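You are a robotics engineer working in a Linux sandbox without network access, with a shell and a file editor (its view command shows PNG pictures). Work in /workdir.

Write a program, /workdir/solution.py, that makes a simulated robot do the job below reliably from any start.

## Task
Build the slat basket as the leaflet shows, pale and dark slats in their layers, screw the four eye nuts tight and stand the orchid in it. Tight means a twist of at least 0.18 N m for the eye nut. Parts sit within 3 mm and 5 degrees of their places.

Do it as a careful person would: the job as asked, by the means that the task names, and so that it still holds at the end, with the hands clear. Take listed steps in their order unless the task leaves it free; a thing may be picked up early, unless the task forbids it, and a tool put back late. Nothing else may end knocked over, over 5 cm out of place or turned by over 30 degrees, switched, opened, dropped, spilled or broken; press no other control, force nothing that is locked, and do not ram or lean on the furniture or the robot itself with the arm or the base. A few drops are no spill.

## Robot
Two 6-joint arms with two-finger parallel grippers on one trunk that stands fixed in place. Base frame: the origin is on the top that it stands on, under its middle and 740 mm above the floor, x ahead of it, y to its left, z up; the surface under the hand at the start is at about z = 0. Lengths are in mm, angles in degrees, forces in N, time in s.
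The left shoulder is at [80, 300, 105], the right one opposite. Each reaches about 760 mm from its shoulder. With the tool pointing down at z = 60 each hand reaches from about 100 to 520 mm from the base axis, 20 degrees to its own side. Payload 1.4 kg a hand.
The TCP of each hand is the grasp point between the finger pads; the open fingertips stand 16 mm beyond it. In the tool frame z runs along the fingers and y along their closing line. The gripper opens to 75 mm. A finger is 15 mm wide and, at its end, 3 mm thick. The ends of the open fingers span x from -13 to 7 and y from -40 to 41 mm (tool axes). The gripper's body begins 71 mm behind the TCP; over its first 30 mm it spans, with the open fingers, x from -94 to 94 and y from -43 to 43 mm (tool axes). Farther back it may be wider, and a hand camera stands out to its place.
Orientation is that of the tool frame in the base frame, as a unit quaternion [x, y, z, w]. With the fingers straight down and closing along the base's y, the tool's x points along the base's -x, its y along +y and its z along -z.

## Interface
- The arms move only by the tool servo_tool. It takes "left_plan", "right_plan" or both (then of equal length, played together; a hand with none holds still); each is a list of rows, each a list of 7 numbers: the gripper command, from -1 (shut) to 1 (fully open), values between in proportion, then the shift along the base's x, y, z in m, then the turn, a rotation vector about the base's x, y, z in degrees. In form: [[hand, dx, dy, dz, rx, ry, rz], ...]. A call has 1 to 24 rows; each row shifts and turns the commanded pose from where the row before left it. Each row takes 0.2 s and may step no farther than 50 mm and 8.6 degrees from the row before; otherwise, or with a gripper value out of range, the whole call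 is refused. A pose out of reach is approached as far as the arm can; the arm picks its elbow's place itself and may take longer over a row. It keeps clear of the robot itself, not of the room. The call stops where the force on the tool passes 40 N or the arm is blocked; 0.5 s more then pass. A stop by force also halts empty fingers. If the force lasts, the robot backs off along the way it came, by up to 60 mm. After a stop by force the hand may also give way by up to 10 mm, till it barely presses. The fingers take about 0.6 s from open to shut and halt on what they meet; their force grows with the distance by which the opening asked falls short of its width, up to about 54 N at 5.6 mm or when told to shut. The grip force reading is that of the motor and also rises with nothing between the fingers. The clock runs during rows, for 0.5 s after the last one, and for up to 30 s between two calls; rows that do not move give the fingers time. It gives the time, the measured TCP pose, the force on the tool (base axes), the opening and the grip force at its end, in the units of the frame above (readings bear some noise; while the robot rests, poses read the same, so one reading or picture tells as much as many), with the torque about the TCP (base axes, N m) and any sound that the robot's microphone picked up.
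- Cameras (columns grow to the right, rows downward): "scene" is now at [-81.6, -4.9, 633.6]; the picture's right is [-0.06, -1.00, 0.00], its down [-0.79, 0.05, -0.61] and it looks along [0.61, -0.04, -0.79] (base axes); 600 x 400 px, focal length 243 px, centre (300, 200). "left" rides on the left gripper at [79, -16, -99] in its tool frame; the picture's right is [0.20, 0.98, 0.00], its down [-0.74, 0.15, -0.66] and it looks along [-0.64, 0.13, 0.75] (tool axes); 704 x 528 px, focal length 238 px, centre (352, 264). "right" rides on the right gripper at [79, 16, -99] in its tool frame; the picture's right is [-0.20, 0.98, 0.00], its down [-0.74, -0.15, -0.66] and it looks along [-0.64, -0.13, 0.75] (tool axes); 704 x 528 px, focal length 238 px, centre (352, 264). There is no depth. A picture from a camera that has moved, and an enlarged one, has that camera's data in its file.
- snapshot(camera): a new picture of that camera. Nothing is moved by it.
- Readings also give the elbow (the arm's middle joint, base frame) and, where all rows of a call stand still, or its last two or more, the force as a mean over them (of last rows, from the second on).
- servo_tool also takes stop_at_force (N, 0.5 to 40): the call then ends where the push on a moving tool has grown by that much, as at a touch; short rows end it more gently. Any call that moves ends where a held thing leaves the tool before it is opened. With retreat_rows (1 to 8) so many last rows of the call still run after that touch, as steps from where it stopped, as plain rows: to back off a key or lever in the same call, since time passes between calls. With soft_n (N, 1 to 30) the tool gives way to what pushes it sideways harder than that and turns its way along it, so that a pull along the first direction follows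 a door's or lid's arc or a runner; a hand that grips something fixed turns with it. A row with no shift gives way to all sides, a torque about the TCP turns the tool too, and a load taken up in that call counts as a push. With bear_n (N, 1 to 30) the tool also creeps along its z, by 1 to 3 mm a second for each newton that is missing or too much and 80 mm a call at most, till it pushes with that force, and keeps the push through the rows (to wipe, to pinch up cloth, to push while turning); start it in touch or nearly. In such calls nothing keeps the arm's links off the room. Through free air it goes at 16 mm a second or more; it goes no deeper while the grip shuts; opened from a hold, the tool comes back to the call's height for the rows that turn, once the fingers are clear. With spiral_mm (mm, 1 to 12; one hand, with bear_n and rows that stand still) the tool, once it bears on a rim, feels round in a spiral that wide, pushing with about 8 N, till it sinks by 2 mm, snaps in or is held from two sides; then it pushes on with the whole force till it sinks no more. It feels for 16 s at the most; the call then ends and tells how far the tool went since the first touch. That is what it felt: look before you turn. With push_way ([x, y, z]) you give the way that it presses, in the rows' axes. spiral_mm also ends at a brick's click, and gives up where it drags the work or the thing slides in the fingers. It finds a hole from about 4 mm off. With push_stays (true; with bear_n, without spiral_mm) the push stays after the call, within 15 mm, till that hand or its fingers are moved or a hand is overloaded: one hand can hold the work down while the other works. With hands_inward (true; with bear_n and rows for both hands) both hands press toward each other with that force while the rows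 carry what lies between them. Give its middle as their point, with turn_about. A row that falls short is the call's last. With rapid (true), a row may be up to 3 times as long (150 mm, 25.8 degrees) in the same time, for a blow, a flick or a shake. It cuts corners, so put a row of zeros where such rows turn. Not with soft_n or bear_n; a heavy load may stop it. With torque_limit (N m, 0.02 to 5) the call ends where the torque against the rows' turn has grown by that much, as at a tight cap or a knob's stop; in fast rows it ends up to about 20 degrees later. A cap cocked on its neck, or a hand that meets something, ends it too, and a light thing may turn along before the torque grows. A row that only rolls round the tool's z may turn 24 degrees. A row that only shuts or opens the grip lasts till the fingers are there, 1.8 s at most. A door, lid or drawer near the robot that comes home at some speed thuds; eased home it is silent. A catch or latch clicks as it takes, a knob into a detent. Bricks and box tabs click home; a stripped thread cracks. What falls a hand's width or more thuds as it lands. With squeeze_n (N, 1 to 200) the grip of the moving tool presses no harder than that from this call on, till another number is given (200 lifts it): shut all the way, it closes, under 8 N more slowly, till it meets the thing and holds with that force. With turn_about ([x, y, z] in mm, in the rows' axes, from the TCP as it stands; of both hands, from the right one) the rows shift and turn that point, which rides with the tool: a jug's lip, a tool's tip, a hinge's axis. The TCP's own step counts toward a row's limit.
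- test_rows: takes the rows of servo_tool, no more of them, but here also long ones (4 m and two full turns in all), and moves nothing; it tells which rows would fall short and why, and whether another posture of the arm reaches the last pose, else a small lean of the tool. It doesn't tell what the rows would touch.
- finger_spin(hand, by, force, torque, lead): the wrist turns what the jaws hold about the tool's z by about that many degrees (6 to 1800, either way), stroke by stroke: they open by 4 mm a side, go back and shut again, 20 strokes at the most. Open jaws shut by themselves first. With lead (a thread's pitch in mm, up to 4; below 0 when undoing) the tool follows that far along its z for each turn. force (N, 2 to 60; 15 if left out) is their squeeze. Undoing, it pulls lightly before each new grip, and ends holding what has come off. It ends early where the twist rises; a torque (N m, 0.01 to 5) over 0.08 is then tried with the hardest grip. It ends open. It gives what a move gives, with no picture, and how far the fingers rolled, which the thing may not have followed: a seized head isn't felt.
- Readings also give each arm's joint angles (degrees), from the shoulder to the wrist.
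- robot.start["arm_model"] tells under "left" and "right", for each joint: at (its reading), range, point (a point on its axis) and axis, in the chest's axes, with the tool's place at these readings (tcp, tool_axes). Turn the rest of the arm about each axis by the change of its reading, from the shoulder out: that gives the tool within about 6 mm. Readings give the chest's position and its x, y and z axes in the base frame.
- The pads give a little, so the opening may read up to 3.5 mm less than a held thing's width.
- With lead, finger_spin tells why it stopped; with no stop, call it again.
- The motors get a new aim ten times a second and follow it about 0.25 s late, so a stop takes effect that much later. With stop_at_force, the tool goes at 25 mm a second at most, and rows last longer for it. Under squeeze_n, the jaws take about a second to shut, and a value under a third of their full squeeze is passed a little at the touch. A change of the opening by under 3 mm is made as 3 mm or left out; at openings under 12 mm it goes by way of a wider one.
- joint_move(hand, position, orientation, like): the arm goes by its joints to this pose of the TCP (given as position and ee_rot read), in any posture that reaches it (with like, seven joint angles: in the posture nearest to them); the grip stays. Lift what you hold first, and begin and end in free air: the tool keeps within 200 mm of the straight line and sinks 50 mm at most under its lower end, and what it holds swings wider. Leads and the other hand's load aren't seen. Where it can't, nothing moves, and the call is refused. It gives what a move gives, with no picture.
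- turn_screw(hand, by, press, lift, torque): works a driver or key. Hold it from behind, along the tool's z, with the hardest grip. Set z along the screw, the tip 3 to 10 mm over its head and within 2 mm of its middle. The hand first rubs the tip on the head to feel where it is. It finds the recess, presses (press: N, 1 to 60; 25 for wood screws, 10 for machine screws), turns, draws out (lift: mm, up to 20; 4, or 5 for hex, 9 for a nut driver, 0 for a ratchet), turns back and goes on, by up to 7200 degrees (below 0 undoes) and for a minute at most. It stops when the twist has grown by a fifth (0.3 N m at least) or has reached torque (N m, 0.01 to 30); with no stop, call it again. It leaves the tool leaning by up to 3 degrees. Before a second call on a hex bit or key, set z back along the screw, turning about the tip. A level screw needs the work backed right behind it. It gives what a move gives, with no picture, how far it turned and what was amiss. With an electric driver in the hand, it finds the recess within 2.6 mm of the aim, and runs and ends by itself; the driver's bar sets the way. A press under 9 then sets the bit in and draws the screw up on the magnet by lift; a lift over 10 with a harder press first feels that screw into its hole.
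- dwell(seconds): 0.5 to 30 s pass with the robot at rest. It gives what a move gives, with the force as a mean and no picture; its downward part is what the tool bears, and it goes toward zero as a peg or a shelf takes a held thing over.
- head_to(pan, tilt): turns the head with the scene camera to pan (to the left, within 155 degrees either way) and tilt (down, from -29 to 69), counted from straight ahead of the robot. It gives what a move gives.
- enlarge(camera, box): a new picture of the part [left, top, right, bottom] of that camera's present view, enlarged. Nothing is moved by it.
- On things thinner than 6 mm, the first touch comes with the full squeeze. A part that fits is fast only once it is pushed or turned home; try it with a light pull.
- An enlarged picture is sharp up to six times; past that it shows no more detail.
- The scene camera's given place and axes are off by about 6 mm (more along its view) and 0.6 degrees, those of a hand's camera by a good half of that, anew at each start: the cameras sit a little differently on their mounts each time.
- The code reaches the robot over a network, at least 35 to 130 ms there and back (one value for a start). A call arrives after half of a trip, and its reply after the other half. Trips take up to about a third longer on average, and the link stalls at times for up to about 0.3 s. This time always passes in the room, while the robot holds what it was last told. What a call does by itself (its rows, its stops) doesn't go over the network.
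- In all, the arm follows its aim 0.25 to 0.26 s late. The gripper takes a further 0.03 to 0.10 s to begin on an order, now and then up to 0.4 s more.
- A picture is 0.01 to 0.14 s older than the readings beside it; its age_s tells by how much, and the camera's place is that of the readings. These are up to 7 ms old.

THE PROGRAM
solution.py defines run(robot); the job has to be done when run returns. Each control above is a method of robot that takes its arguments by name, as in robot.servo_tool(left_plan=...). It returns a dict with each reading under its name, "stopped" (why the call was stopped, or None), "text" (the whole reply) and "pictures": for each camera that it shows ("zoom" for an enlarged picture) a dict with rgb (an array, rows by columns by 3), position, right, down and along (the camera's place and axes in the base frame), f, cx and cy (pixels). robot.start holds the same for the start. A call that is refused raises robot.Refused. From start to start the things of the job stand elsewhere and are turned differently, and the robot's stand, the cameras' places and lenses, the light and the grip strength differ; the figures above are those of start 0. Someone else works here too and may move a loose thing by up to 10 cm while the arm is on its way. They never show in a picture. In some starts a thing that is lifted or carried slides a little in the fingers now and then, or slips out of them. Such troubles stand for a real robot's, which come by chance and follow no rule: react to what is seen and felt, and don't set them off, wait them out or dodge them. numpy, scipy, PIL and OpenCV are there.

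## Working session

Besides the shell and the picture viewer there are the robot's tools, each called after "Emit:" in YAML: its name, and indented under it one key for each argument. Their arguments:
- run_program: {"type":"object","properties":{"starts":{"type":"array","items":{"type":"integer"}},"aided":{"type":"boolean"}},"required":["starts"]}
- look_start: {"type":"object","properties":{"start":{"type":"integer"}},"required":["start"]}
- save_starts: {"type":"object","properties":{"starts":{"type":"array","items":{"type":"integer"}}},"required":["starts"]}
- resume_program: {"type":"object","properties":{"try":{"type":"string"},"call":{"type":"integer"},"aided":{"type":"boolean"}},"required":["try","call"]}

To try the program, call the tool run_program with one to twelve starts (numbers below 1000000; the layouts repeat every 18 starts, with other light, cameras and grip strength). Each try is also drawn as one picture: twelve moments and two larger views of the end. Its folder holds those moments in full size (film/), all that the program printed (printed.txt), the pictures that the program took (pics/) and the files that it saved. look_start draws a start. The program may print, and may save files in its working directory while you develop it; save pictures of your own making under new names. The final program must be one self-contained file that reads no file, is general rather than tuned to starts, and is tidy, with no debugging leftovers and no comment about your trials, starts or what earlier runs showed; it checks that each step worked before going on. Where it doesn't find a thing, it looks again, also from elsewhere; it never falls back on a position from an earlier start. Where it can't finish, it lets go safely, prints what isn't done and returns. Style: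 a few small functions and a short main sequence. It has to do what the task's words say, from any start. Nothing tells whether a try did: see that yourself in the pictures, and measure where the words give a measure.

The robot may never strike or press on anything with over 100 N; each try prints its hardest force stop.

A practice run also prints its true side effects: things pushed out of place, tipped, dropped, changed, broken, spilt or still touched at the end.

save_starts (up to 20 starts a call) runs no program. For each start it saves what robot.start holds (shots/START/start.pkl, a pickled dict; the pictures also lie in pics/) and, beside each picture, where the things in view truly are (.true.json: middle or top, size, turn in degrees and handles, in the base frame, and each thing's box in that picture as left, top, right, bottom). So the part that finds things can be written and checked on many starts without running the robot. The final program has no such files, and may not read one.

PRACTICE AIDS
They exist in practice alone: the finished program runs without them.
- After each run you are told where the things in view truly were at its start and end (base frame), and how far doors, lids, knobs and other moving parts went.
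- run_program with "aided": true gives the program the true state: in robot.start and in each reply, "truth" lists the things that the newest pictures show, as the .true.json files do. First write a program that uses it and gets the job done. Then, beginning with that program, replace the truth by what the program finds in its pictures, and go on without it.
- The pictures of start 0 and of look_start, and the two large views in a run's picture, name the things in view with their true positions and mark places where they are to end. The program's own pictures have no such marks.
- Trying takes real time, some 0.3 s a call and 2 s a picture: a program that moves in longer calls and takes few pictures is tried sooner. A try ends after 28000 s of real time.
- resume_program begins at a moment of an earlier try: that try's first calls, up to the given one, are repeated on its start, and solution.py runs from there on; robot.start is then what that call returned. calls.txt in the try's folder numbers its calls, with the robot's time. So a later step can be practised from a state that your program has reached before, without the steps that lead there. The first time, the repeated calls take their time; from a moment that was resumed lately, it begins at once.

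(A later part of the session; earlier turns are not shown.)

```bash
cd /workdir/dev; cat src/40_arm.py src/50_site.py
```

```text
# ---------------------------------------------------------------- an arm

APEX = np.array([6.0, 1.5, TIP])  # the fingertip's corner that the hand's camera sees foremost
JOINTS, STAND, CAMERA = slice(0, 18), slice(18, 24), slice(24, 30)
USUAL_ERRORS = np.r_[np.zeros(6), 0, 0.08, 0.08, 0.55, 1.5, 0, 0, 0, 0, 0.15, 0, 0, np.zeros(12)]
ERROR_RANGES = np.r_[0.7, 1.2, 1.2, 4, 3, 4,  # the joints' offsets
                     0.01, 0.06, 0.1, 0.3, 0.6, 0.01,  # their sag for each N m
                     0.01, 0.1, 0.01, 0.2, 0.1, 0.05,  # their play toward the load
                     20, 6, 4, DEG, DEG, 1e-4,  # the foot's shift and lean
                     2.5, 2.5, 5, 0.35 * DEG, 0.35 * DEG, 0.35 * DEG]  # the camera's place on the hand
JOINT_PLAY = np.array([0.15, 0.06, 0.06, 0.08, 0.1, 0.1]) * DEG
RUN_UP = np.array([1.2, 0, 0, 0, 1.5, 1.5]) * DEG
PARKED = np.array([0, -15, 94, 81, 90, 0]) * DEG


class Arm:
    """One arm. Its motors' readings are off by errors that are learnt from pictures.

    Methods take and give true poses. As the motors read poses, sent is their command, and aim is where
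    it is expected to take them against friction."""

    def __init__(self, robot, hand):
        self.robot, self.hand, self.reply = robot, hand, robot.start
        self.picture = robot.start["pictures"][hand]
        self.tint, self.mount = table_hue(self.picture["rgb"]), inv(self.read()) @ given_pose(self.picture)
        self.expected, self.certainty = USUAL_ERRORS.copy(), np.diag(ERROR_RANGES ** -2.0)
        self.aim = self.sent = self.read()
        self.opening, self.mask_margin, self.parked = OPEN, 7.0, PARKED
        self.held, self.held_width = None, 0.0  # the kind of the thing in the hand with its pose there, and its width
        self.set_errors(USUAL_ERRORS)

    def set_errors(self, errors):
        self.errors, self.foot = errors, FOOT[self.hand] + errors[STAND][:3]
        self.stand = shift(*FOOT[self.hand]) @ nudge(errors[STAND]) @ shift(*-FOOT[self.hand])
        self.camera = self.mount @ nudge(errors[CAMERA])

    def value(self, name):
        return np.array(self.reply[f"{self.hand}_{name}"], float)

    def read(self):
        return pose(Rot.from_quat(self.value("ee_rot")).as_matrix(), self.value("position"))

    def error_terms(self, q):
        load = weight_torques(self.hand, q + DEG * self.errors[:6])
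        return DEG * np.c_[np.eye(6), np.diag(load), np.diag(np.tanh(load / 0.05))]

    def true_joints(self, q):
        return q + self.error_terms(q) @ self.errors[JOINTS]

    def motor_joints(self, true):
        q = true - DEG * self.errors[:6]
        for _ in range(2):
            q = q + true - self.true_joints(q)
        return q

    def chain(self, q):
        places, axes, T = chain(self.hand, q)
        return apply(self.stand, places), axes @ self.stand[:3, :3].T, self.stand @ T

    def fk(self, q):
        return self.stand @ fk(self.hand, q)

    def ik(self, T):
        return ik(self.hand, inv(self.stand) @ T)

    def joints(self):
        return self.true_joints(ik(self.hand, self.read()))

    def where(self):
        return self.fk(self.joints())

    def leeway(self, q):
        return min(leeway(q), leeway(q - DEG * self.errors[:6]))

    def camera_gap(self, q):
        return camera_gap(self.hand, q - DEG * self.errors[:6]) if q[2] > 110 * DEG else np.inf

    def lens(self, T, opening):
        """What the hand's camera would see from this tool pose."""
        lens = Lens(self.picture, T @ self.camera)
        for hull in hand_hulls(opening):
            lens.hide(apply(T, hull))
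        return lens

    def zoom_box(self, T, points, margin):
        """The part of the picture that holds these points, with a margin in pixels."""
        h, w = self.picture["rgb"].shape[:2]
        uv = Lens(self.picture, T @ self.camera).spots(points).clip(0, [w, h])
        low, high = uv.min(0) - margin, uv.max(0) + margin
        size = np.array([4, 3]) * int(np.clip(max((high - low) / [4, 3]), w / 24 + 1, w / 4))
        corner = np.clip((low + high - size) / 2, 0, [w, h] - size).astype(int)
        return [*corner.tolist(), *(corner + size).tolist()]

    def shoot(self, box=None):
        if box is None:
            return self.robot.snapshot(camera=self.hand)["pictures"][self.hand]
        return self.robot.enlarge(camera=self.hand, box=box)["pictures"]["zoom"]

    def look(self, points=None, margin=12):
        """A view from the hand's camera, enlarged to these points if any are given, with the hand left out."""
        T = self.where()
        view = View(self.shoot(None if points is None else self.zoom_box(T, points, margin)),
                    T @ self.camera, self.tint)
        for hull in hand_hulls(self.value("width")):
            view.hide(apply(T, hull), self.mask_margin)
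        DEV.view(self, view)  #DBG
        return view

    def rows_to(self, T):
        """The rows that take the aim to a pose, as few as may be."""
        start, grip = self.aim, float(np.clip(2 * self.opening / OPEN - 1, -1, 1))
        count = int(max(apart(start, T) / 48, turned(start, T) / (8.4 * DEG))) + 1
        for goal in (between(start, T, (k + 1) / count) for k in range(count)):
            step = np.round(goal[:3, 3] - self.aim[:3, 3], 1)
            turn = np.round(Rot.from_matrix(goal[:3, :3] @ self.aim[:3, :3].T).as_rotvec(degrees=True), 2)
            self.aim, self.sent = (pose(Rot.from_rotvec(turn * DEG).as_matrix() @ X[:3, :3], X[:3, 3] + step)
                                   for X in (self.aim, self.sent))
            yield [grip, *(step / 1000).tolist(), *turn.tolist()]

    def play(self, joints, **options):
        """Send the motors through these joint angles, a row each. Gives the reason of a stop, if any."""
        rows = (row for q in joints for row in self.rows_to(fk(self.hand, q)))
        while some := list(itertools.islice(rows, 24)):
            self.reply = self.robot.servo_tool(**{self.hand + "_plan": some}, **options)
            if self.reply["stopped"] or "out of reach" in self.reply["text"]:
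                self.aim = self.sent = self.read()
                say("stop", self.hand, self.reply["stopped"] or [l for l in self.reply["text"].split("\n") if "out of reach" in l])  #DBG
                return self.reply["stopped"] or "its way is out of reach"
            if "leant" in self.reply["text"]: say("LEANT", [l for l in self.reply["text"].split("\n") if "leant" in l])  #DBG
        return None

    def make_up(self, share):
        """From now on send the motors farther by this share of what they lag behind."""
        if apart(self.sent, self.read()) > 16:
            raise Mishap(f"the {self.hand} arm is held up")
        self.aim = between(self.aim, self.read(), share)

    def start_afresh(self):
        """In free air: stop making up for any lag, and notice where the robot has cut the command short."""
        if apart(self.sent, self.read()) > 10 or turned(self.sent, self.read()) > 3 * DEG:
            say("RESYNC", apart(self.sent, self.read()), turned(self.sent, self.read()) / DEG)  #DBG
            self.sent = self.read()
        self.aim = self.sent

    def paced(self, waypoints, steps):
        """Motor joint angles along true waypoints, the tool going so many mm a row (and turning to match)."""
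        joints = np.array([ik(self.hand, self.aim)] + [self.motor_joints(q) for q in waypoints])
        poses = [fk(self.hand, q) for q in joints]
        rows = [max(apart(A, B), 300 * turned(A, B), 150 * np.abs(a - b).max()) / step + 1e-6
                for A, B, a, b, step in zip(poses, poses[1:], joints, joints[1:], np.resize(steps, len(waypoints)))]
        clock = np.r_[0, np.cumsum(rows)]
        ticks = np.linspace(0, clock[-1], int(clock[-1]) + 2)[1:]
        return list(np.array([np.interp(ticks, clock, column) for column in joints.T]).T)

    def follow(self, waypoints, steps, **options):
        joints = self.paced(waypoints, steps)
        stop = self.play(joints + joints[-1:], **options)
        if stop:
            raise Mishap(f"the {self.hand} arm was stopped: {stop}")
        if self.has_lost_load():
            raise Mishap(f"the {self.held[0].name} slipped out of the hand")

    def has_lost_load(self):
        return self.held and self.value("width") < min(self.held_width - 3, 0.6 * self.held_width)

    def line_to(self, T):
        start = self.fk(self.true_joints(ik(self.hand, self.aim)))
        return [self.ik(between(start, T, share)) for share in np.linspace(0, 1, 9)[1:]]

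    def straight(self, T, step=10.0, **options):
        self.follow(self.line_to(T), step, **options)

    def set_jaws(self, opening, rows=3):
        self.opening = opening
        self.play([ik(self.hand, self.aim)] * rows)
        return float(self.value("width"))

    def settle(self, T, step, within):
        """Go straight to T, and send the motors farther where the tool is left behind."""
        self.straight(T, step)
        for _ in range(2):
            say("  settle", self.where()[:3, 3] - T[:3, 3], self.value("contact_force"))  #DBG
            if apart(self.where(), T) > within:
                self.make_up(0.8)
                self.straight(T, 2.0)

    def arrive(self, T, within, marks=((0, 0, 0),), tries=4):
        """Come down to T with each joint turning the same way every time, and make up for what friction holds back,
        till these points of the tool's frame stand over their places."""
        for _ in range(tries):
            self.follow([self.ik(shift(z=10) @ T) + RUN_UP, self.ik(shift(z=3) @ T), self.ik(T)], [8, 4, 2])
            off = np.linalg.norm((apply(self.where(), marks) - apply(T, marks)) * [1, 1, 0.35], axis=1).max()
            say("  arrive", off, (apply(self.where(), marks) - apply(T, marks)).ravel())  #DBG
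            self.make_up(np.clip(off / 3, 0.4, 0.9))
            if off < within:
                break


# ---------------------------------------------------------------- calibration

def twists_of(places, axes, B):
    """The motions, in the frame B, of a unit turn about each of these axes, as columns."""
    places, axes = apply(inv(B), places), axes @ B[:3, :3]
    return np.c_[np.cross(places, axes), axes].T


def motions_of(T, B):
    """The motions, in the frame B, of unit shifts along and turns about the axes of T, as columns."""
    turns = twists_of(np.tile(T[:3, 3], (3, 1)), T[:3, :3].T, B)
    return np.c_[np.r_[turns[3:], np.zeros((3, 3))], turns]


def pose_doubt(arm, q, B):
    """The covariance, in the frame B, that the joints' play gives to what the hand's camera sees."""
    J = twists_of(*arm.chain(q)[:2], B) * JOINT_PLAY
    return J @ J.T + np.linalg.inv(spread(0.25, 0.04))


class Calibration:
    """Finds the arms' errors and the jig's pose that agree best with all sightings of the jig."""

    def __init__(self, arms):
        self.arms, self.sights, self.jig = arms, [], None

    def add(self, arm, fit, rounds=2):
        if self.jig is None:
            self.jig = level(*fit.pose[:2, 3], 0, heading(fit.pose))
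        doubt = np.linalg.inv(fit.gained + spread(30, 10)) + pose_doubt(arm, arm.joints(), fit.pose)
        self.sights.append((arm, ik(arm.hand, arm.read()), fit.seen, np.linalg.inv(doubt)))
        for _ in range(rounds):
            self.improve()

    def residual(self, arm, q, seen):
        """How far the jig should lie from where it was seen, and how that changes with the arm's errors."""
        places, axes, T = arm.chain(arm.true_joints(q))
        camera = T @ arm.camera
        J = np.c_[twists_of(places, axes, self.jig) @ arm.error_terms(q),
                  motions_of(shift(*arm.foot), self.jig), motions_of(camera, self.jig)]
        return twist(inv(camera @ seen) @ self.jig), -J

    def improve(self):
        own = {arm: slice(3 + 30 * k, 33 + 30 * k) for k, arm in enumerate(self.arms)}
        H, g = 1e-9 * np.eye(63), np.zeros(63)
        for arm in self.arms:
            H[own[arm], own[arm]], g[own[arm]] = arm.certainty, arm.certainty @ (arm.expected - arm.errors)
        for arm, q, seen, weight in self.sights:
            J = np.c_[np.eye(6)[:, [0, 1, 5]], np.zeros((6, 60))]
            miss, J[:, own[arm]] = self.residual(arm, q, seen)
            weight = weight / np.sqrt(1 + miss @ weight @ miss / 30)
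            H, g = H + J.T @ weight @ J, g - J.T @ weight @ miss
        step = np.linalg.solve(H, g)
        self.jig = self.jig @ level(step[0], step[1], 0, step[2])
        for arm in self.arms:
            arm.set_errors(arm.errors + step[own[arm]])


def fingertips(arm):
    return np.concatenate(both_fingers(APEX[None], arm.value("width")))


def apex_pixel(bright, expected, way):
    """The foremost point of the dark finger that points this way near the expected pixel."""
    uv = np.dstack(np.meshgrid(np.arange(bright.shape[1]), np.arange(bright.shape[0])))
    near, ahead = np.linalg.norm(uv - expected, axis=-1) < 0.13 * bright.shape[1], (uv - expected) @ way
    finger, behind = np.percentile(bright[near & (ahead < 0)], 4), np.median(bright[near])
    _, labels, stats, _ = cv2.connectedComponentsWithStats((near & (bright < 0.6 * finger + 0.4 * behind)).astype(np.uint8))
    dark = labels == 1 + stats[1:, cv2.CC_STAT_AREA].argmax()
    tip = uv[dark & (ahead > ahead[dark].max() - 2.5)].mean(0)
    return tip + way * (ahead[dark].max() - (tip - expected) @ way + 0.5)


def learn_fingertips(arm, pictures):
    """Correct the camera's place on the hand by the fingertips, the one thing that is dark in all these pictures."""
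    bright = cv2.GaussianBlur(np.sort([p["rgb"].max(-1) for p in pictures], axis=0)[-2].astype(np.float32), (0, 0), 1)
    tips = fingertips(arm)

    def spots(error, points=tips):
        return Lens(pictures[0], arm.mount @ nudge(error)).spots(points)

    error = arm.errors[CAMERA]
    ways = unit(spots(error) - spots(error, tips * [0, 1.1, 0]))
    found = np.array([apex_pixel(bright, spot, way) for spot, way in zip(spots(error), ways)])
    DEV.tips(arm, bright, found)  #DBG
    J = np.array([(spots(error + 1e-4 * e) - spots(error)).ravel() / 1e-4 for e in np.eye(6)]).T
    miss, noise = (found - spots(error)).ravel() + J @ error, 0.6 * pictures[0]["f"] / 800
    weight = np.linalg.inv(noise ** 2 * np.eye(4) + 0.3 ** 2 * J[:, :3] @ J[:, :3].T)
    certainty = arm.certainty[CAMERA, CAMERA] + J.T @ weight @ J
    estimate = np.linalg.solve(certainty, J.T @ weight @ miss)
    if (miss - J @ estimate) @ weight @ miss < 40:
        arm.expected[CAMERA], arm.certainty[CAMERA, CAMERA], arm.mask_margin = estimate, certainty, 1.5
    say("tips", arm.hand, error[:3], estimate[:3], (miss - J @ estimate) @ weight @ miss)  #DBG


# ---------------------------------------------------------------- the bench and what is on it

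CELL, MAP_CORNER, MAP_SIZE = 4.0, np.array([-160.0, -1000.0]), (270, 500)
MAP = np.dstack([*np.meshgrid(*(c + CELL * np.arange(n) for c, n in zip(MAP_CORNER, MAP_SIZE)), indexing="ij"),
                 np.zeros(MAP_SIZE)])
WALL_WAYS = circle(1, 0, 120)[np.r_[-37:-22, -7:8], :2]  # the walls stand behind the bench and to its right
LEAFLET_LEAN, GUARD = 0.4, 35.0  # the robot keeps its arms this much farther apart than they are wide
HEAD_POST = (shift(-80, 0, 300), np.array([0, 0, 300.0]), 55.0)


def solid(T, box, radius=0.0):
    """An obstacle: a box in the frame T, with its corners rounded."""
    return T @ shift(*box[:3]), np.maximum(np.array(box[3:6]) - radius, 0), radius


def distances(solids, P):
    """The distance from each point to the nearest of the solids."""
    frames, halves, radii = (np.array(column) for column in zip(*solids))
    out = np.abs((P - frames[:, None, :3, 3]) @ frames[:, :3, :3]) - halves[:, None]
    return (np.linalg.norm(np.maximum(out, 0), axis=-1) + np.minimum(out.max(-1), 0) - radii[:, None]).min(0)


def large_parts(mask, least, width):
    """The mask without what is narrower than so many cells, and without its parts under this area (mm^2)."""
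    disc = cv2.getStructuringElement(cv2.MORPH_ELLIPSE, (width, width))
    _, labels, stats, _ = cv2.connectedComponentsWithStats(cv2.morphologyEx(mask.astype(np.uint8), cv2.MORPH_OPEN, disc))
    return (labels > 0) & (stats[labels, cv2.CC_STAT_AREA] * CELL ** 2 > least)


def signed_distance(mask):
    outside, inside = (cv2.distanceTransform(m.astype(np.uint8), cv2.DIST_L2, 5) for m in (~mask, mask))
    return CELL * (np.minimum(outside, 250) - inside - 0.5)


class Site:
    """The arms, the jig with what is built in it, the loose things and the fixed obstacles."""

    def __init__(self, robot):
        self.robot, self.arms = robot, [Arm(robot, hand) for hand in SIDE]
        self.calibration = Calibration(self.arms)
        self.things, self.built, self.move = [], [], None
        self.seen, self.bare = np.zeros((2, *MAP_SIZE))
        self.bench, self.room = np.zeros(MAP_SIZE, bool), np.full((2, *MAP_SIZE), 999.0, np.float32)
        self.feet = np.any([(np.abs(MAP - foot)[..., :2] < [85, 130]).all(-1) for foot in FOOT.values()], 0)
        self.walls = np.full(len(WALL_WAYS), 9999.0)
        self.dice = np.random.default_rng(0)

    @property
    def jig(self):
        return self.calibration.jig

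    @property
    def builder(self):
        """The arm that is nearer to the jig."""
        return min(self.arms, key=lambda arm: np.linalg.norm(arm.foot - self.jig[:3, 3]))

    def other(self, arm):
        return self.arms[arm is self.arms[0]]

    def unused(self, name):
        return STOCK[name] - sum(kind.name == name for kind, _ in self.built)

    def sightings(self, view, kinds, centre, radius):
        """The loose things in a view. The jig's wood is hidden only after the nuts, which show well against it."""
        found = []
        for metal, solids in ((True, self.jig_metal()), (False, self.jig_solids())):
            for T, half, rounding in solids:
                view.hide(apply(T, corners(np.r_[0, 0, 0, half + rounding])), 2)
            for kind in kinds:
                if (kind.tone == GREY) == metal and self.unused(kind.name):
                    found += sightings(view, kind, centre, radius)
        return [thing for thing in found if np.abs(inv(self.jig) @ thing.pose)[:2, 3].max() > JIG_BOXES[0, 3] - 5]

    def list_things(self, found):
        """Keep of each sort as many as there should be, the best seen."""
        found = merged([t for t in found if (self.walls - WALL_WAYS @ t.pose[:2, 3]).min() > 0])
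        self.things = [t for name in STOCK for t in [t for t in found if t.kind.name == name][:self.unused(name)]]

    def jig_boxes(self):
        """The jig, the basket's base and the slats laid so far, in the jig's frame."""
        laid = [np.r_[T[:3, 3], np.abs(T[:3, :3]) @ SLAT[3:], kind.tone] for kind, T in self.built if kind.tone in SLATS]
        return np.vstack([JIG_BOXES, *laid])

    def jig_edges(self, view, X):
        return outline(view, X, self.jig_boxes(), THREADS)

    def basket_edges(self, view, X):
        return outline(view, X, self.jig_boxes(), THREADS, first=BASE_BOXES_FROM)

    def jig_metal(self):
        rods = [solid(self.jig, [x, y, z / 2, 3, 3, z / 2], 3) for x, y, z in RODS]
        return rods + [solid(self.jig @ T, box, 3) for kind, T in self.built if kind is UPRIGHT_NUT for box in NUT_PARTS]

    def jig_solids(self):
        orchid = [solid(self.jig @ T, kind.box) for kind, T in self.built if kind is ORCHID]
        return [solid(self.jig, box) for box in self.jig_boxes()] + self.jig_metal() + orchid

    def arm_balls(self, arm, q=None):
        places, _, T = arm.chain(arm.joints() if q is None else q)
        hand = balls(apply(T, [[-35, 0, -90], [-20, 0, -25], [60, 0, -100], [-44, 0, -150]]), 68)
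        return np.r_[link_balls(places), hand, balls([arm.foot - [0, 0, 55]], 75)]

    def obstacles(self, arm, but=None, parked=False):
        """All that an arm has to keep clear of, with the other arm as it stands or as it will be parked."""
        other, out = self.other(arm), [HEAD_POST, solid(shift(*arm.foot), [-20, 0, -95, 0, 0, 0], 55)]
        out += [(shift(*b[:3]), np.zeros(3), b[3] + GUARD) for b in self.arm_balls(other, other.parked if parked else None)]
        out += [solid(t.pose, t.kind.box, 30 * (t.kind.name == ORCHID.name)) for t in self.things if t is not but]
        return out + (self.jig_solids() if self.jig is not None else [])

    def on_bench(self, P):
        return pixels(np.uint8(self.bench), (P[:, :2] - MAP_CORNER)[None, :, ::-1] / CELL).all()

    def room_at(self, P):
        """The distance from points to the walls, to the leaflet, which leans back, and to plants, which spread upward."""
        leaflet, plants = (pixels(room, (P[:, :2] - P[:, 2:] * [lean, 0] - MAP_CORNER)[None, :, ::-1] / CELL)[0]
                           for room, lean in zip(self.room, (LEAFLET_LEAN, 0)))
        leaves = np.interp(P[:, 2], (70, 200, 330, 430), (0, 100, 100, 0))
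        return np.min([(self.walls - P[:, :2] @ WALL_WAYS.T).min(1), leaflet, plants - leaves], 0)

    def clearance(self, arm, q, opening, solids, load=None):
        """The least distance from the arm at these joint angles, with a load (kind, pose in hand), to anything."""
        places, _, T = arm.chain(q)
        hand, links = hand_balls(arm.hand, opening), link_balls(places)[3:]
        own = np.r_[np.c_[apply(T, hand[:, :3]), hand[:, 3]], links]
        over_table = 3 + 4 * (own[:, 2] - own[:, 3]).min()
        if load:
            own = np.r_[own, balls(apply(T @ load[1], load[0].skin), 0)]
        middle = apply(T, [-20, 0, -50])
        near = [s for s in solids if np.linalg.norm(s[0][:3, 3] - middle) < 190 + np.linalg.norm(s[1]) + s[2]]
        to_solids = min((distances(near or solids[:1], own[:, :3]) - own[:, 3]).min(),
                        (distances(solids, links[:, :3]) - links[:, 3]).min())
        return min(over_table, to_solids, (self.room_at(own[:, :3]) - own[:, 3]).min(), arm.camera_gap(q))

    def hide_robot(self, view, arm):
        for ball in self.arm_balls(self.other(arm)):
            if apply(inv(view.pose), ball[:3])[2] > 70:
                view.hide(corners(np.r_[ball[:3], np.full(3, 0.8 * ball[3])]))
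        for each in self.arms:
            view.hide(corners(np.r_[each.foot[:2], 0, 55, 118, 4]))

    def chart(self, lens, bare):
        """Note where a picture shows the bench bare, and with that how far off the walls are at the least."""
        uv = lens.spots(MAP)
        shown = lens.shows(uv) & (np.linalg.norm(MAP - lens.pose[:3, 3], axis=-1) < 2.8 * lens.pose[2, 3])
        self.seen += shown
        self.bare += shown & (pixels(bare, uv) > 0)
        self.bench = large_parts(self.bare > 0.3 * self.seen, 9000, 5)
        self.walls = (MAP[self.bench | self.feet][:, :2] @ WALL_WAYS.T).max(0)

    def chart_tall_things(self):
        """What hides the bench from nearly all sides is tall, and the largest such thing is the leaflet."""
        hull = cv2.convexHull(np.argwhere(self.bench)[:, ::-1].astype(np.int32))
        self.bench = (cv2.fillConvexPoly(np.zeros(MAP_SIZE, np.uint8), hull, 1) > 0) & ~self.feet
        tall = large_parts(self.bench & (MAP[..., 0] > 150) & (self.bare < 0.3 * self.seen), 900, 7)
        leaflet = large_parts(tall, 30000, 1)
        self.room = np.array([signed_distance(leaflet), signed_distance(tall & ~leaflet)])


# ---------------------------------------------------------------- getting about

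def posture(arm, azimuth, lift, tilt):
    """Joint angles that hold the hand as high as it goes with this lean of the upper arm and tilt of the tool."""
    return DEG * np.array([-SIDE[arm.hand] * azimuth, lift, 99 - tilt - lift, 81, 90, 0])


def azimuth_of(arm, point):
    return np.arctan2(*(point - arm.foot)[1::-1]) / DEG


def check_route(site, arm, stations, solids, ends):
    """Close waypoints along the stations and their clearances, or None where the way gets too tight."""
    legs = [np.linspace(a, b, int(np.abs((b - a) * [450, 450, 450, 280, 220, 130]).max() / 14) + 2)[1:]
            for a, b in zip(stations, stations[1:])]
    waypoints, gaps = np.concatenate(legs), {}
    for k in site.dice.permutation(len(waypoints)):
        gaps[k] = site.clearance(arm, waypoints[k], arm.value("width"), solids, arm.held)
        T = arm.fk(waypoints[k])
        if gaps[k] < min(22, *(gap - 1.5 + 0.12 * apart(T, end) for gap, end in ends)):
            return None
    return waypoints, np.array([gaps[k] for k in range(len(waypoints))])


def detours(site, arm, start, goal):
    """Lists of stations from start to goal, roughly the shortest first."""
    def raised(q, share):
        return q + share * np.r_[0, (posture(arm, 0, -10, 22) - q)[1:4], 0, 0]

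    yield [start, goal]
    for a, b in sorted(grid(*2 * [(0, 0.15, 0.3, 0.6, 1)]).tolist(), key=sum)[1:]:
        yield [start, raised(start, a), raised(goal, b), goal]
    for _ in range(150):
        a, b = (raised(q, site.dice.uniform(0, 0.4)) + site.dice.normal(0, 7 * DEG, 6) for q in (start, goal))
        if min(arm.leeway(a), arm.leeway(b)) > 1:
            yield [start, a, raised(a, 0.8), raised(b, 0.8), b, goal]


def travel(site, arm, goal):
    """Take the arm to these joint angles, clear of everything and the slower the nearer things are."""
    arm.start_afresh()
    start, solids = arm.joints(), site.obstacles(arm)
    ends = [(site.clearance(arm, q, arm.value("width"), solids, arm.held), arm.fk(q)) for q in (start, goal)]
    for stations in detours(site, arm, start, goal):
        route = check_route(site, arm, stations, solids, ends)
        if route:
            gaps = np.pad(route[1], 3, "edge")
            return arm.follow(route[0], np.clip([0.6 * gaps[k:k + 7].min() for k in range(len(route[0]))], 6, 36))
    raise Mishap(f"no clear way was found for the {arm.hand} arm")


def park(site, arm):
    if np.abs(arm.joints() - arm.parked).max() > 4 * DEG:
        travel(site, arm, arm.parked)


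def choose_parking(site, arm):
    """Park the arm as far outward as there is room."""
    for azimuth in range(10, 51, 10):
        q = np.r_[-azimuth * DEG, PARKED[1:]]
        if site.clearance(arm, q, OPEN, [HEAD_POST]) < 40:
            break
        arm.parked = q
```

```bash
cd /workdir/dev; cat src/60_survey.py src/80_basket.py src/82_nuts.py src/85_orchid.py src/90_main.py
```

```text
# ---------------------------------------------------------------- looking round

JIG_HULL = np.r_[corners(JIG_BOXES[0]), RODS]


def raise_hands(site):
    """Leave the start pose upward and back, before anything is known of the bench."""
    for arm in site.arms:
        azimuth = azimuth_of(arm, arm.chain(arm.joints())[0][4])
        arm.straight(shift(z=20) @ arm.where())
        for goal in (posture(arm, azimuth, 10, 22), posture(arm, azimuth, -15, 20), PARKED):
            arm.follow(np.linspace(arm.joints(), goal, 8)[1:], 25)


def board_guesses(view):
    """Poses of the jig from the large wooden patches of a view, allowing for a camera that is some degrees off."""
    uv = view.spots(MAP)
    shown = view.shows(uv) & (np.linalg.norm(MAP - view.pose[:3, 3], axis=-1) < 2.8 * view.pose[2, 3])
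    wood = cv2.blur((shown * (view.tone(PALE, uv) + view.tone(DARK, uv))).astype(np.float32), (5, 5)) > 0.6
    patches = cv2.morphologyEx(wood.astype(np.uint8), cv2.MORPH_OPEN, cv2.getStructuringElement(cv2.MORPH_ELLIPSE, (19, 19)))
    for contour in cv2.findContours(patches, cv2.RETR_EXTERNAL, cv2.CHAIN_APPROX_SIMPLE)[0]:
        middle, size, angle = cv2.minAreaRect(MAP[contour[:, 0, 1], contour[:, 0, 0], :2].astype(np.float32))
        if 140 < min(size) and max(size) < 360:
            for quarter, turn, far in grid((0, 90), (-6, 0, 6), (0.9, 1, 1.1)):
                X = inv(view.pose) @ level(*middle, 0, ((angle + quarter + 90) % 180 - 90 + turn) * DEG)
                yield view.pose @ pose(X[:3, :3], far * X[:3, 3])


def find_jig(site, arm):
    """Look round till the jig shows, and take the arm's first bearing from it."""
    for azimuth, lift, tilt in ((25, -5, 22), (50, 5, 26), (5, -5, 22), (35, 12, 32), (65, 5, 26), (25, -15, 14)):
        travel(site, arm, posture(arm, -SIDE[arm.hand] * azimuth, lift, tilt))
        view = arm.look()
        site.hide_robot(view, arm)
        guesses = [slide(view, guess, site.jig_edges, 14) for guess in board_guesses(view)]
        if not guesses:
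            continue
        fit = best_fit(view, guesses, site.jig_edges, spread(20, 6), (8, 8, 5, 4, 2))
        say("find_jig", arm.hand, azimuth, fit.share, fit.count, fit.pose[:3, 3])  #DBG
        if fit.share > 0.5:
            if site.jig is not None and np.cos(heading(fit.pose) - heading(site.jig)) < 0:
                fit.pose = fit.pose @ level(0, 0, 0, np.pi)
            view = arm.look(apply(fit.pose, JIG_HULL))
            fit = Fit(view, fit.pose, site.jig_edges, spread(10, 4), (6, 4, 3, 2))
            if fit.share > 0.55:
                return site.calibration.add(arm, fit, rounds=5)
    raise Mishap(f"the {arm.hand} hand's camera did not find the jig")


def calibration_postures(site, arm, count):
    """Postures that differ widely, stay near the shoulder and well above the bench, and show the jig."""
    solids, options = site.obstacles(arm), []
    marks = apply(site.jig, grid(*2 * [(-100, -50, 0, 50, 100)], [10]))
    for _ in range(1500):
        swing, r, z, yaw, tilt, lean = site.dice.uniform([-8, 200, 190, -80, 5, -25], [75, 370, 300, 80, 45, 25])
        T = level(*arm.foot[:2], 0, -SIDE[arm.hand] * swing * DEG) @ pose(pointing(yaw, tilt, lean), (r, 0, z))
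        q = arm.ik(T)
        if len(options) < 90 and arm.leeway(q) > 3 and q[1] > -18 * DEG:
            lens = arm.lens(T, OPEN)
            if lens.shows(lens.spots(marks), 25).mean() > 0.7 and site.clearance(arm, q, OPEN, solids) > 45:
                options.append(q)
    chosen = [arm.joints()]
    for _ in range(count if options else 0):
        chosen.append(max(options, key=lambda q: min(np.linalg.norm((q - c) * [2.5, 2, 2, 2, 1.5, 1]) for c in chosen)))
    return chosen[1:]


def calibrate(site, arm):
    """Learn the arm's errors from views of the jig, and its camera's place from the fingertips."""
    box, tip_pictures, good = arm.zoom_box(pose(), fingertips(arm), 36), [], 0
    for q in calibration_postures(site, arm, 11):
        travel(site, arm, q)
        tip_pictures.append(arm.shoot(box))
        view = arm.look(apply(site.jig, JIG_HULL), 35 if good < 5 else 12)
        guess = slide(view, site.jig, site.jig_edges, 40 if good < 5 else 16)
        fit = Fit(view, guess, site.jig_edges, spread(10, 4), (12, 10, 8, 5, 3, 2))
        say("  cal", arm.hand, round(fit.share, 2), fit.count, twist(inv(site.jig) @ fit.pose) / [1, 1, 1, DEG, DEG, DEG])  #DBG
        if fit.share > 0.55:
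            site.calibration.add(arm, fit, rounds=3)
            good += 1
    if good < 4:
        raise Mishap(f"the {arm.hand} hand's camera saw too little of the jig")
    learn_fingertips(arm, tip_pictures)
    for _ in range(3):
        site.calibration.improve()


def sweep(site, arm, stagger):
    """Views of the bench from near and from high postures, swinging only as far as it is known to be clear."""
    h, w = arm.picture["rgb"].shape[:2]
    far_part = np.array([[0.24 * w, 0.06 * h], [0.76 * w, 0.58 * h]])
    outward = SIDE[arm.hand] * np.array([0, 25, 50, 75, 100, -25, -50, -72]) + stagger
    park(site, site.other(arm))
    for k, azimuth in enumerate(outward):
        for lift, tilt, part in ((-15, 13, None), (8, 30, far_part))[k % 2 * (k < 5):]:
            q = posture(arm, azimuth, lift, tilt)
            if k == 0 or site.clearance(arm, q, OPEN, site.obstacles(arm)) > 20:
                travel(site, arm, q)
                view = arm.look(None if part is None else arm.lens(arm.where(), OPEN).ground(part, 0), 0)
                site.hide_robot(view, arm)
                yield view


def take_stock(site, views):
    """List the loose things that these views show, and chart the bench."""
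    found, charts, kinds = [], [], KINDS if site.things else AS_SUPPLIED
    for view in views:
        found += site.sightings(view, kinds, view.pose[:2, 3], 700)
        site.things = [thing for thing in site.things if not thing.is_gone(view)]
        charts.append((view.lens(), np.uint8(cv2.blur(view.like[..., TABLE], (4, 4)) > 0.8)))
        site.chart(*charts[-1])
        DEV.keep("survey", [view])  #DBG
    site.list_things(found + site.things)
    site.seen[:] = site.bare[:] = 0
    for lens, bare in charts:
        for thing in site.things:
            lens.hide(apply(thing.pose, corners(thing.kind.box)), 8)
        site.chart(lens, bare)
    site.chart_tall_things()


def survey(site, stagger=0):
    """Look over the whole bench with both hands."""
    take_stock(site, (view for arm in site.arms for view in sweep(site, arm, stagger)))
    for arm in site.arms:
        choose_parking(site, arm)


# ---------------------------------------------------------------- the slats

LAYERS = (PALE, PALE, DARK, DARK, PALE, PALE, DARK)
SEARCH = np.r_[np.zeros((2, 2)), grid((2.2, -2.2), [0]), grid([0], (2, -2)), grid((2.2, -2.2), (2, -2)), circle(4.5, 0, 8)[:, :2]]


def slat_places():
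    """The slats' kinds and poses in the jig's frame, from the bottom up."""
    for layer, tone in enumerate(LAYERS):
        for side in (1, -1):
            yield SLATS[tone], level(0, 0, FLOOR_TOP + PITCH_OF_LAYERS * (layer - 0.5), -layer % 2 * np.pi / 2) @ shift(y=-side * ROD_PLACE)


FINISHED = [*slat_places(), *((UPRIGHT_NUT, shift(*rod) @ level(0, 0, 17, a)) for rod in RODS for a in (0, np.pi / 2))]


def make_room(site):
    """Move out what the basket is going to wall in, as far as it can be gripped by now."""
    def stays_free(thing):
        return handy(site, thing, 3.5, built=FINISHED, things=[])

    for thing in [t for t in site.things if apart(t.pose, site.jig) < 280 and t.failures < 4 and not t.stays_free]:
        thing.stays_free = stays_free(thing)
        if thing in site.things and not thing.stays_free:
            move = move_away(site, thing, stays_free, 7 + len(site.built))
            say("walled in", thing.kind.name, thing.pose[:2, 3], move and (move.arm.hand, move.cost, move.target.pose[:2, 3], move.grip.width))  #DBG
            if move:
                shift_aside(site, move)


def sight_basket(site, arm):
    """Where the basket stands for this arm in its present posture; it has some play in the jig."""
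    view = arm.look()
    site.hide_robot(view, arm)
    if arm.held:
        view.hide(apply(arm.where() @ arm.held[1], corners(arm.held[0].box)), 3)
    jig = Fit(view, site.jig, site.jig_edges, spread(4, 1.5), (6, 4, 3, 2))
    basket = Fit(view, jig.pose, site.basket_edges, spread([1.5, 1.5, 0.3], [0.1, 0.1, 0.6]), (4, 3, 2))
    say(" sight", jig.share, jig.count, twist(inv(site.jig) @ jig.pose) / [1, 1, 1, DEG, DEG, DEG], basket.share, basket.count, twist(inv(jig.pose) @ basket.pose) / [1, 1, 1, DEG, DEG, DEG])  #DBG
    return site.jig if jig.share < 0.5 else jig.pose if basket.share < 0.5 else basket.pose


def thread_slat(site, arm, place):
    """Bring the held slat's holes onto the rods. Gives the tool's pose for the slat in its place."""
    def tool(height):
        return sighted @ shift(z=height + SLAT[5] - place[2, 3]) @ inv(seat)

    seat, sighted = arm.held[1], sight_basket(site, arm) @ place
    arm.arrive(tool(ROD_TOP + 6), 2.0, apply(seat, HOLES), 2)
    for aside in SEARCH:
        seat, sighted = arm.held[1], sight_basket(site, arm) @ place @ shift(*aside)
        arm.arrive(tool(ROD_TOP + 5), 1.0, apply(seat, HOLES), 5)
        arm.straight(tool(ROD_TOP - 14), 1.5)
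        lag = arm.where()[2, 3] - tool(ROD_TOP - 14)[2, 3]
        say(" probe", aside, lag, arm.value("contact_force"), (apply(arm.where() @ seat, HOLES) - apply(tool(ROD_TOP - 14) @ seat, HOLES)).ravel())  #DBG
        measure_held(arm)
        if lag < 7.5 and turned(seat, arm.held[1]) < 4 * DEG:
            return tool(place[2, 3] - SLAT[5])
        arm.straight(tool(ROD_TOP + 9), 4.0)
        measure_held(arm)
    raise Mishap("a slat would not go onto the rods")


def lay_slat(site, kind, place):
    make_room(site)
    spot = Spot(kind, site.jig @ place, rise=ROD_TOP + SLAT[5] + 16 - place[2, 3], slant=0, drop=30)
    move = fetch(site, kind, [spot])
    arm, way = move.arm, move.give
    drop = way.end[2, 3] - (spot.pose @ way.turn @ move.grip.tool)[2, 3]
    carry(site, move)
    seated = shift(z=drop) @ thread_slat(site, arm, place @ way.turn)
    if seated[2, 3] < arm.where()[2, 3]:
        arm.straight(seated, 5.0, stop_at_force=20)
    say(" down", drop, arm.where()[:3, 3] - seated[:3, 3], arm.value("contact_force"))  #DBG
    if arm.where()[2, 3] > seated[2, 3] + 9:
        raise Mishap("a slat stuck on its way down the rods")
    site.built.append((kind, place))
    let_go(arm, move.grip.opening, shift(z=way.top[2, 3] - seated[2, 3]) @ seated)


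# ---------------------------------------------------------------- the eye nuts

STROKE, PITCH, WIDE = 90.0, 1.0, 42.0  # degrees a stroke, mm a turn, and the opening that swings clear of the ring
RESISTS, TIGHT, AMPLY_TIGHT = 0.12, 0.32, 0.45  # N m beyond the reading of a free nut; the ring's edges slip at the last
FEELING = np.r_[np.zeros((1, 3)), circle(1.8, 0, 6), np.zeros((1, 3)), circle(3.4, 0, 10), circle(1.8, 0, 5), circle(5, 0, 14)]


class RodTop(Spot):
    """A nut's place on top of a rod, about which the hand has to swing to and fro."""

    def __init__(self, T):
        super().__init__(UPRIGHT_NUT, shift(*T[:3, 3]) @ UPRIGHT_NUT.rest)

    def ways(self, site, arm, grip):
        for aside in (0, -10, 10, -20, 20):
            turn = level(0, 0, 0, (azimuth_of(arm, self.pose[:3, 3]) + aside + STROKE / 2) * DEG)
            end = self.pose @ turn @ grip.tool
            swing = [self.pose @ turn @ level(0, 0, -10, -angle * DEG) @ grip.tool for angle in range(0, 101, 20)]
            cost = abs(aside) / 30 + strain(min(arm.leeway(arm.ik(T)) for T in (*swing, shift(z=20) @ end)), 14, 2)
            if cost < np.inf:
                cost += strain(min(self.clearance(site, arm, T, WIDE) for T in swing), 12, 3)
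                yield Way(cost, turn, shift(z=20) @ end, end)


def feel_onto(site, arm, rod, turn):
    """Touch the rod's tip with the held nut here and there, till it sinks over the tip. Gives the nut's pose then.

    The first touch is wide of the hole. Where the nut slides out between the fingers, later ones end higher."""
    def touch(aside):
        over = shift(*apply(sight_basket(site, arm), rod) + aside) @ UPRIGHT_NUT.rest @ turn @ inv(seat)
        arm.arrive(shift(z=6) @ over, 0.6, foot, 5)
        arm.straight(shift(z=-10) @ over, 1.5)
        arm.follow([arm.ik(over @ seat @ level(0, 0, -11, angle * DEG) @ inv(seat)) for angle in (4, -4, 0)], 10)
        say("  touch", aside, apply(arm.where(), foot) - apply(over, foot), arm.value("contact_force"))  #DBG
        return apply(arm.where(), foot)[0, 2]

    seat = arm.held[1]
    foot = apply(seat, [[0, 0, NUT_FOOT]])
    on_tip = touch(apply(turn, [0, 5.5, 0]))
    for aside in FEELING:
        arm.straight(shift(z=14) @ arm.where(), 4.0)
        height = touch(apply(turn, aside))
        if 2.6 < on_tip - height < 5.2:
            measure_held(arm)
            return shift(*(arm.where() @ arm.held[1])[:3, 3]) @ turn
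        on_tip = max(on_tip, height)
    raise Mishap("an eye nut would not go onto its rod")


class Wrench:
    """A hand that turns a nut clockwise by strokes. angle is the hand's within a stroke, total the nut's."""

    def __init__(self, arm, grip, start):
        self.arm, self.grip, self.start = arm, grip, start
        self.angle = self.total = 0.0
        self.quarters, self.idle, self.seated = 0, [], False

    def tool(self, angle, press=0.0):
        return self.start @ level(0, 0, -PITCH * self.total / 360 - press, -angle * DEG) @ self.grip.tool

    def swing(self, angle, press=0.0, **options):
        angles = np.linspace(self.angle, angle, int(abs(angle - self.angle) / 7.5) + 2)[1:]
        self.angle = angle
        joints = [self.arm.motor_joints(self.arm.ik(self.tool(each, press))) for each in angles]
        return self.arm.play(joints + joints[-1:], **options)

    def reached(self):
        """The angle that the hand has really got to."""
        return -heading(inv(self.start) @ self.arm.where() @ inv(self.grip.tool)) / DEG

    def twist(self):
        return self.arm.value("ft_torque")[2] - np.median(self.idle or [0.07])

    def tighten(self):
        """Go on by small steps to the stroke's end, or till the nut is tight. Tells whether it is."""
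        on_edges, twists = self.quarters % 2, [0.0, 0.0, 0.0]
        while np.mean(twists[-3:]) < (TIGHT if on_edges else AMPLY_TIGHT) and self.angle < STROKE + 8:
            self.swing(self.angle + 5)
            twists.append(self.twist())
            say("   step", self.angle, self.reached(), self.twist(), self.arm.value("contact_force"), self.arm.value("ft_torque"), float(self.arm.value("width")), self.arm.reply.get("sound"))  #DBG
            if on_edges and self.arm.value("width") < 25.8 and max(twists) > 2 * RESISTS:
                return True
        return np.mean(twists[-3:]) >= TIGHT

    def stroke(self):
        """Turn the nut as far as the hand goes; the first stroke presses it into the thread. Tells whether it is tight."""
        begin, stop = self.angle, self.swing(STROKE, 4.0 * (self.quarters == 0), torque_limit=2 * RESISTS)
        say("  stroke", self.quarters, begin, self.reached(), self.arm.where()[:3, 3] - self.tool(self.reached())[:3, 3], self.arm.value("contact_force"), self.arm.value("ft_torque"), float(self.arm.value("width")), bool(stop))  #DBG
        self.seated = bool(stop) or self.twist() > RESISTS
        if stop:
            self.angle = self.reached()
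        if not self.seated:
            self.idle.append(self.arm.value("ft_torque")[2])
        tight = self.seated and self.tighten()
        self.angle = self.reached()
        self.total += self.angle - begin
        return tight

    def regrip(self):
        """Let go, swing a quarter turn back and take hold again, by turns on the ring's edges and on its faces.

        A nut that resists has lagged behind the fingers."""
        self.arm.set_jaws(WIDE, rows=1)
        self.swing(self.angle - STROKE - 5 * self.seated)
        self.arm.make_up(0.4)
        self.quarters += 1
        if abs(self.arm.set_jaws(0.0, rows=1) - (5.4, 27.0)[self.quarters % 2]) > 3:
            raise Mishap("the hand lost its hold on an eye nut")

    def nut(self):
        return self.tool(self.angle) @ inv(self.grip.tool) @ level(0, 0, 0, self.quarters * np.pi / 2)


def fit_nut(site, rod):
    move = fetch(site, UPRIGHT_NUT, [RodTop(site.jig @ shift(*rod))])
    arm = move.arm
    carry(site, move)
    wrench = Wrench(arm, move.grip, feel_onto(site, arm, rod, move.give.turn))
    arm.held = None
    while not wrench.stroke():
        if wrench.quarters > 40:
            raise Mishap("an eye nut does not come tight")
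        wrench.regrip()
    say(" tight", wrench.total, wrench.twist())  #DBG
    site.built.append((UPRIGHT_NUT, inv(site.jig) @ wrench.nut()))
    arm.aim = arm.read()
    let_go(arm, WIDE, shift(z=35) @ wrench.tool(wrench.angle))


# ---------------------------------------------------------------- the orchid

def stand_orchid(site):
    """Stand it in the middle of the basket, if it can be done with the leaves across the floor's slats."""
    def tool(height):
        return basket @ shift(z=height) @ place @ way.turn @ inv(arm.held[1])

    move = fetch(site, ORCHID, [Spot(ORCHID, site.jig @ level(0, 0, FLOOR_TOP, yaw * DEG), rise=145, slant=0, cost=4 * (yaw != 90))
                                for yaw in (90, 60, 120, 30, 150, 0)])
    arm, way, place = move.arm, move.give, inv(site.jig) @ move.target.pose
    carry(site, move)
    basket = sight_basket(site, arm)
    arm.arrive(tool(115), 2.0, tries=2)
    arm.straight(tool(25), 6.0, stop_at_force=20)
    basket, foot = sight_basket(site, arm), apply(arm.held[1], [[0, 0, 0]])
    arm.arrive(tool(6), 0.8, foot, 5)
    arm.straight(tool(-1), 1.5)
    say(" orchid", apply(inv(basket) @ arm.where(), foot), arm.value("contact_force"))  #DBG
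    let_go(arm, OPEN, tool(10) @ shift(z=-75))
    leaves_shown = ORCHID.by_leaves(arm.look(), basket @ place)[1]
    say(" stands", leaves_shown)  #DBG
    if leaves_shown < 0.25:
        raise Mishap("the orchid does not stand in the basket")
    site.built.append((ORCHID, place))


# ---------------------------------------------------------------- the job

def get_bearings(site):
    for arm in site.arms:
        park(site, site.other(arm))
        find_jig(site, arm)
        calibrate(site, arm)
    survey(site)


def back_off(site, arm):
    """Go straight up till the hand and its load are above the rods, or away from the bench as after a pick."""
    T = arm.where()
    lowest = apply(T @ arm.held[1], corners(arm.held[0].box))[:, 2].min() if arm.held else T[2, 3] - TIP
    if site.jig is not None and np.abs(inv(site.jig) @ T)[:2, 3].max() < 115:
        goal = shift(z=max(ROD_TOP + 45 - lowest, 0)) @ T
    elif site.move and site.move.arm is arm and lowest < (ORCHID_HEIGHT if site.move.source.kind is ORCHID else 40):
        goal = site.move.source.above(T)
    else:
        return
    arm.play(arm.paced(arm.line_to(goal), 5.0))


def free_hand(site, arm):
    """Back off, and put back what the hand still holds, or look for what it has lost."""
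    lost = None
    if arm.has_lost_load():
        kind, T, arm.held = arm.held[0], arm.where() @ arm.held[1], None
        lost = Thing(kind, level(*T[:2, 3], 0, heading(T @ inv(kind.rest))) @ kind.rest, 0.0)
        site.things.append(lost)
    if not arm.held and arm.opening == 0:
        arm.set_jaws(max(site.move.grip.opening, arm.value("width") + 14))
    back_off(site, arm)
    if arm.held:
        put_down(site, site.move, site.move.source, site.move.take)
    elif lost:
        refresh(site, arm.look(), lost.pose[:2, 3])


def free_hands(site):
    for arm in sorted(site.arms, key=lambda arm: not arm.held):
        free_hand(site, arm)


def recover(site, tried):
    """Free the hands, note the thing that gave trouble, and look over the bench where something is missing."""
    free_hands(site)
    for thing in site.things:
        thing.failures += bool(site.move) and apart(thing.pose, site.move.source.pose) < 25
    if site.bench.any() and (tried > 1 or sum(t.score >= WELL_SEEN for t in site.things) < sum(map(site.unused, STOCK))):
        survey(site, site.dice.uniform(-10, 10))


def attempt(site, step, *args):
    """Do a step, and where it goes wrong, set things right and do it again."""
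    done = len(site.built)
    for tried in range(6):
        try:
            if tried:
                recover(site, tried)
            return step(site, *args) if len(site.built) == done else None
        except (Mishap, site.robot.Refused) as mishap:
            trouble = mishap
            print(f"Trouble: {trouble}")
            say("TROUBLE", trouble, traceback.format_exc()); DEV.save(site, "trouble")  #DBG
    raise Mishap(trouble)


def job():
    return [("raise the hands", raise_hands),
            ("look over the bench", get_bearings),
            *((f"lay slat {k + 1}", lay_slat, *slat) for k, slat in enumerate(slat_places())),
            *((f"screw on eye nut {k + 1}", fit_nut, rod) for k, rod in enumerate(RODS)),
            ("stand the orchid in the basket", stand_orchid)]


def stand_clear(site):
    free_hands(site)
    for arm in site.arms:
        park(site, arm)


def work(site, steps):
    try:
        while steps:
            attempt(site, *steps[0][1:])
            say("DONE", steps[0][0]); DEV.save(site, str(20 - len(steps)))  #DBG
            steps.pop(0)
    except Mishap as mishap:
        print(f"Gave up, as {mishap}. Not done: " + "; ".join(step[0] for step in steps))
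    try:
        stand_clear(site)
    except (Mishap, site.robot.Refused) as mishap:
        print(f"The arms are not parked, as {mishap}")


def run(robot):
    robot = DEV.wrap(robot)  #DBG
    work(Site(robot), job())
```

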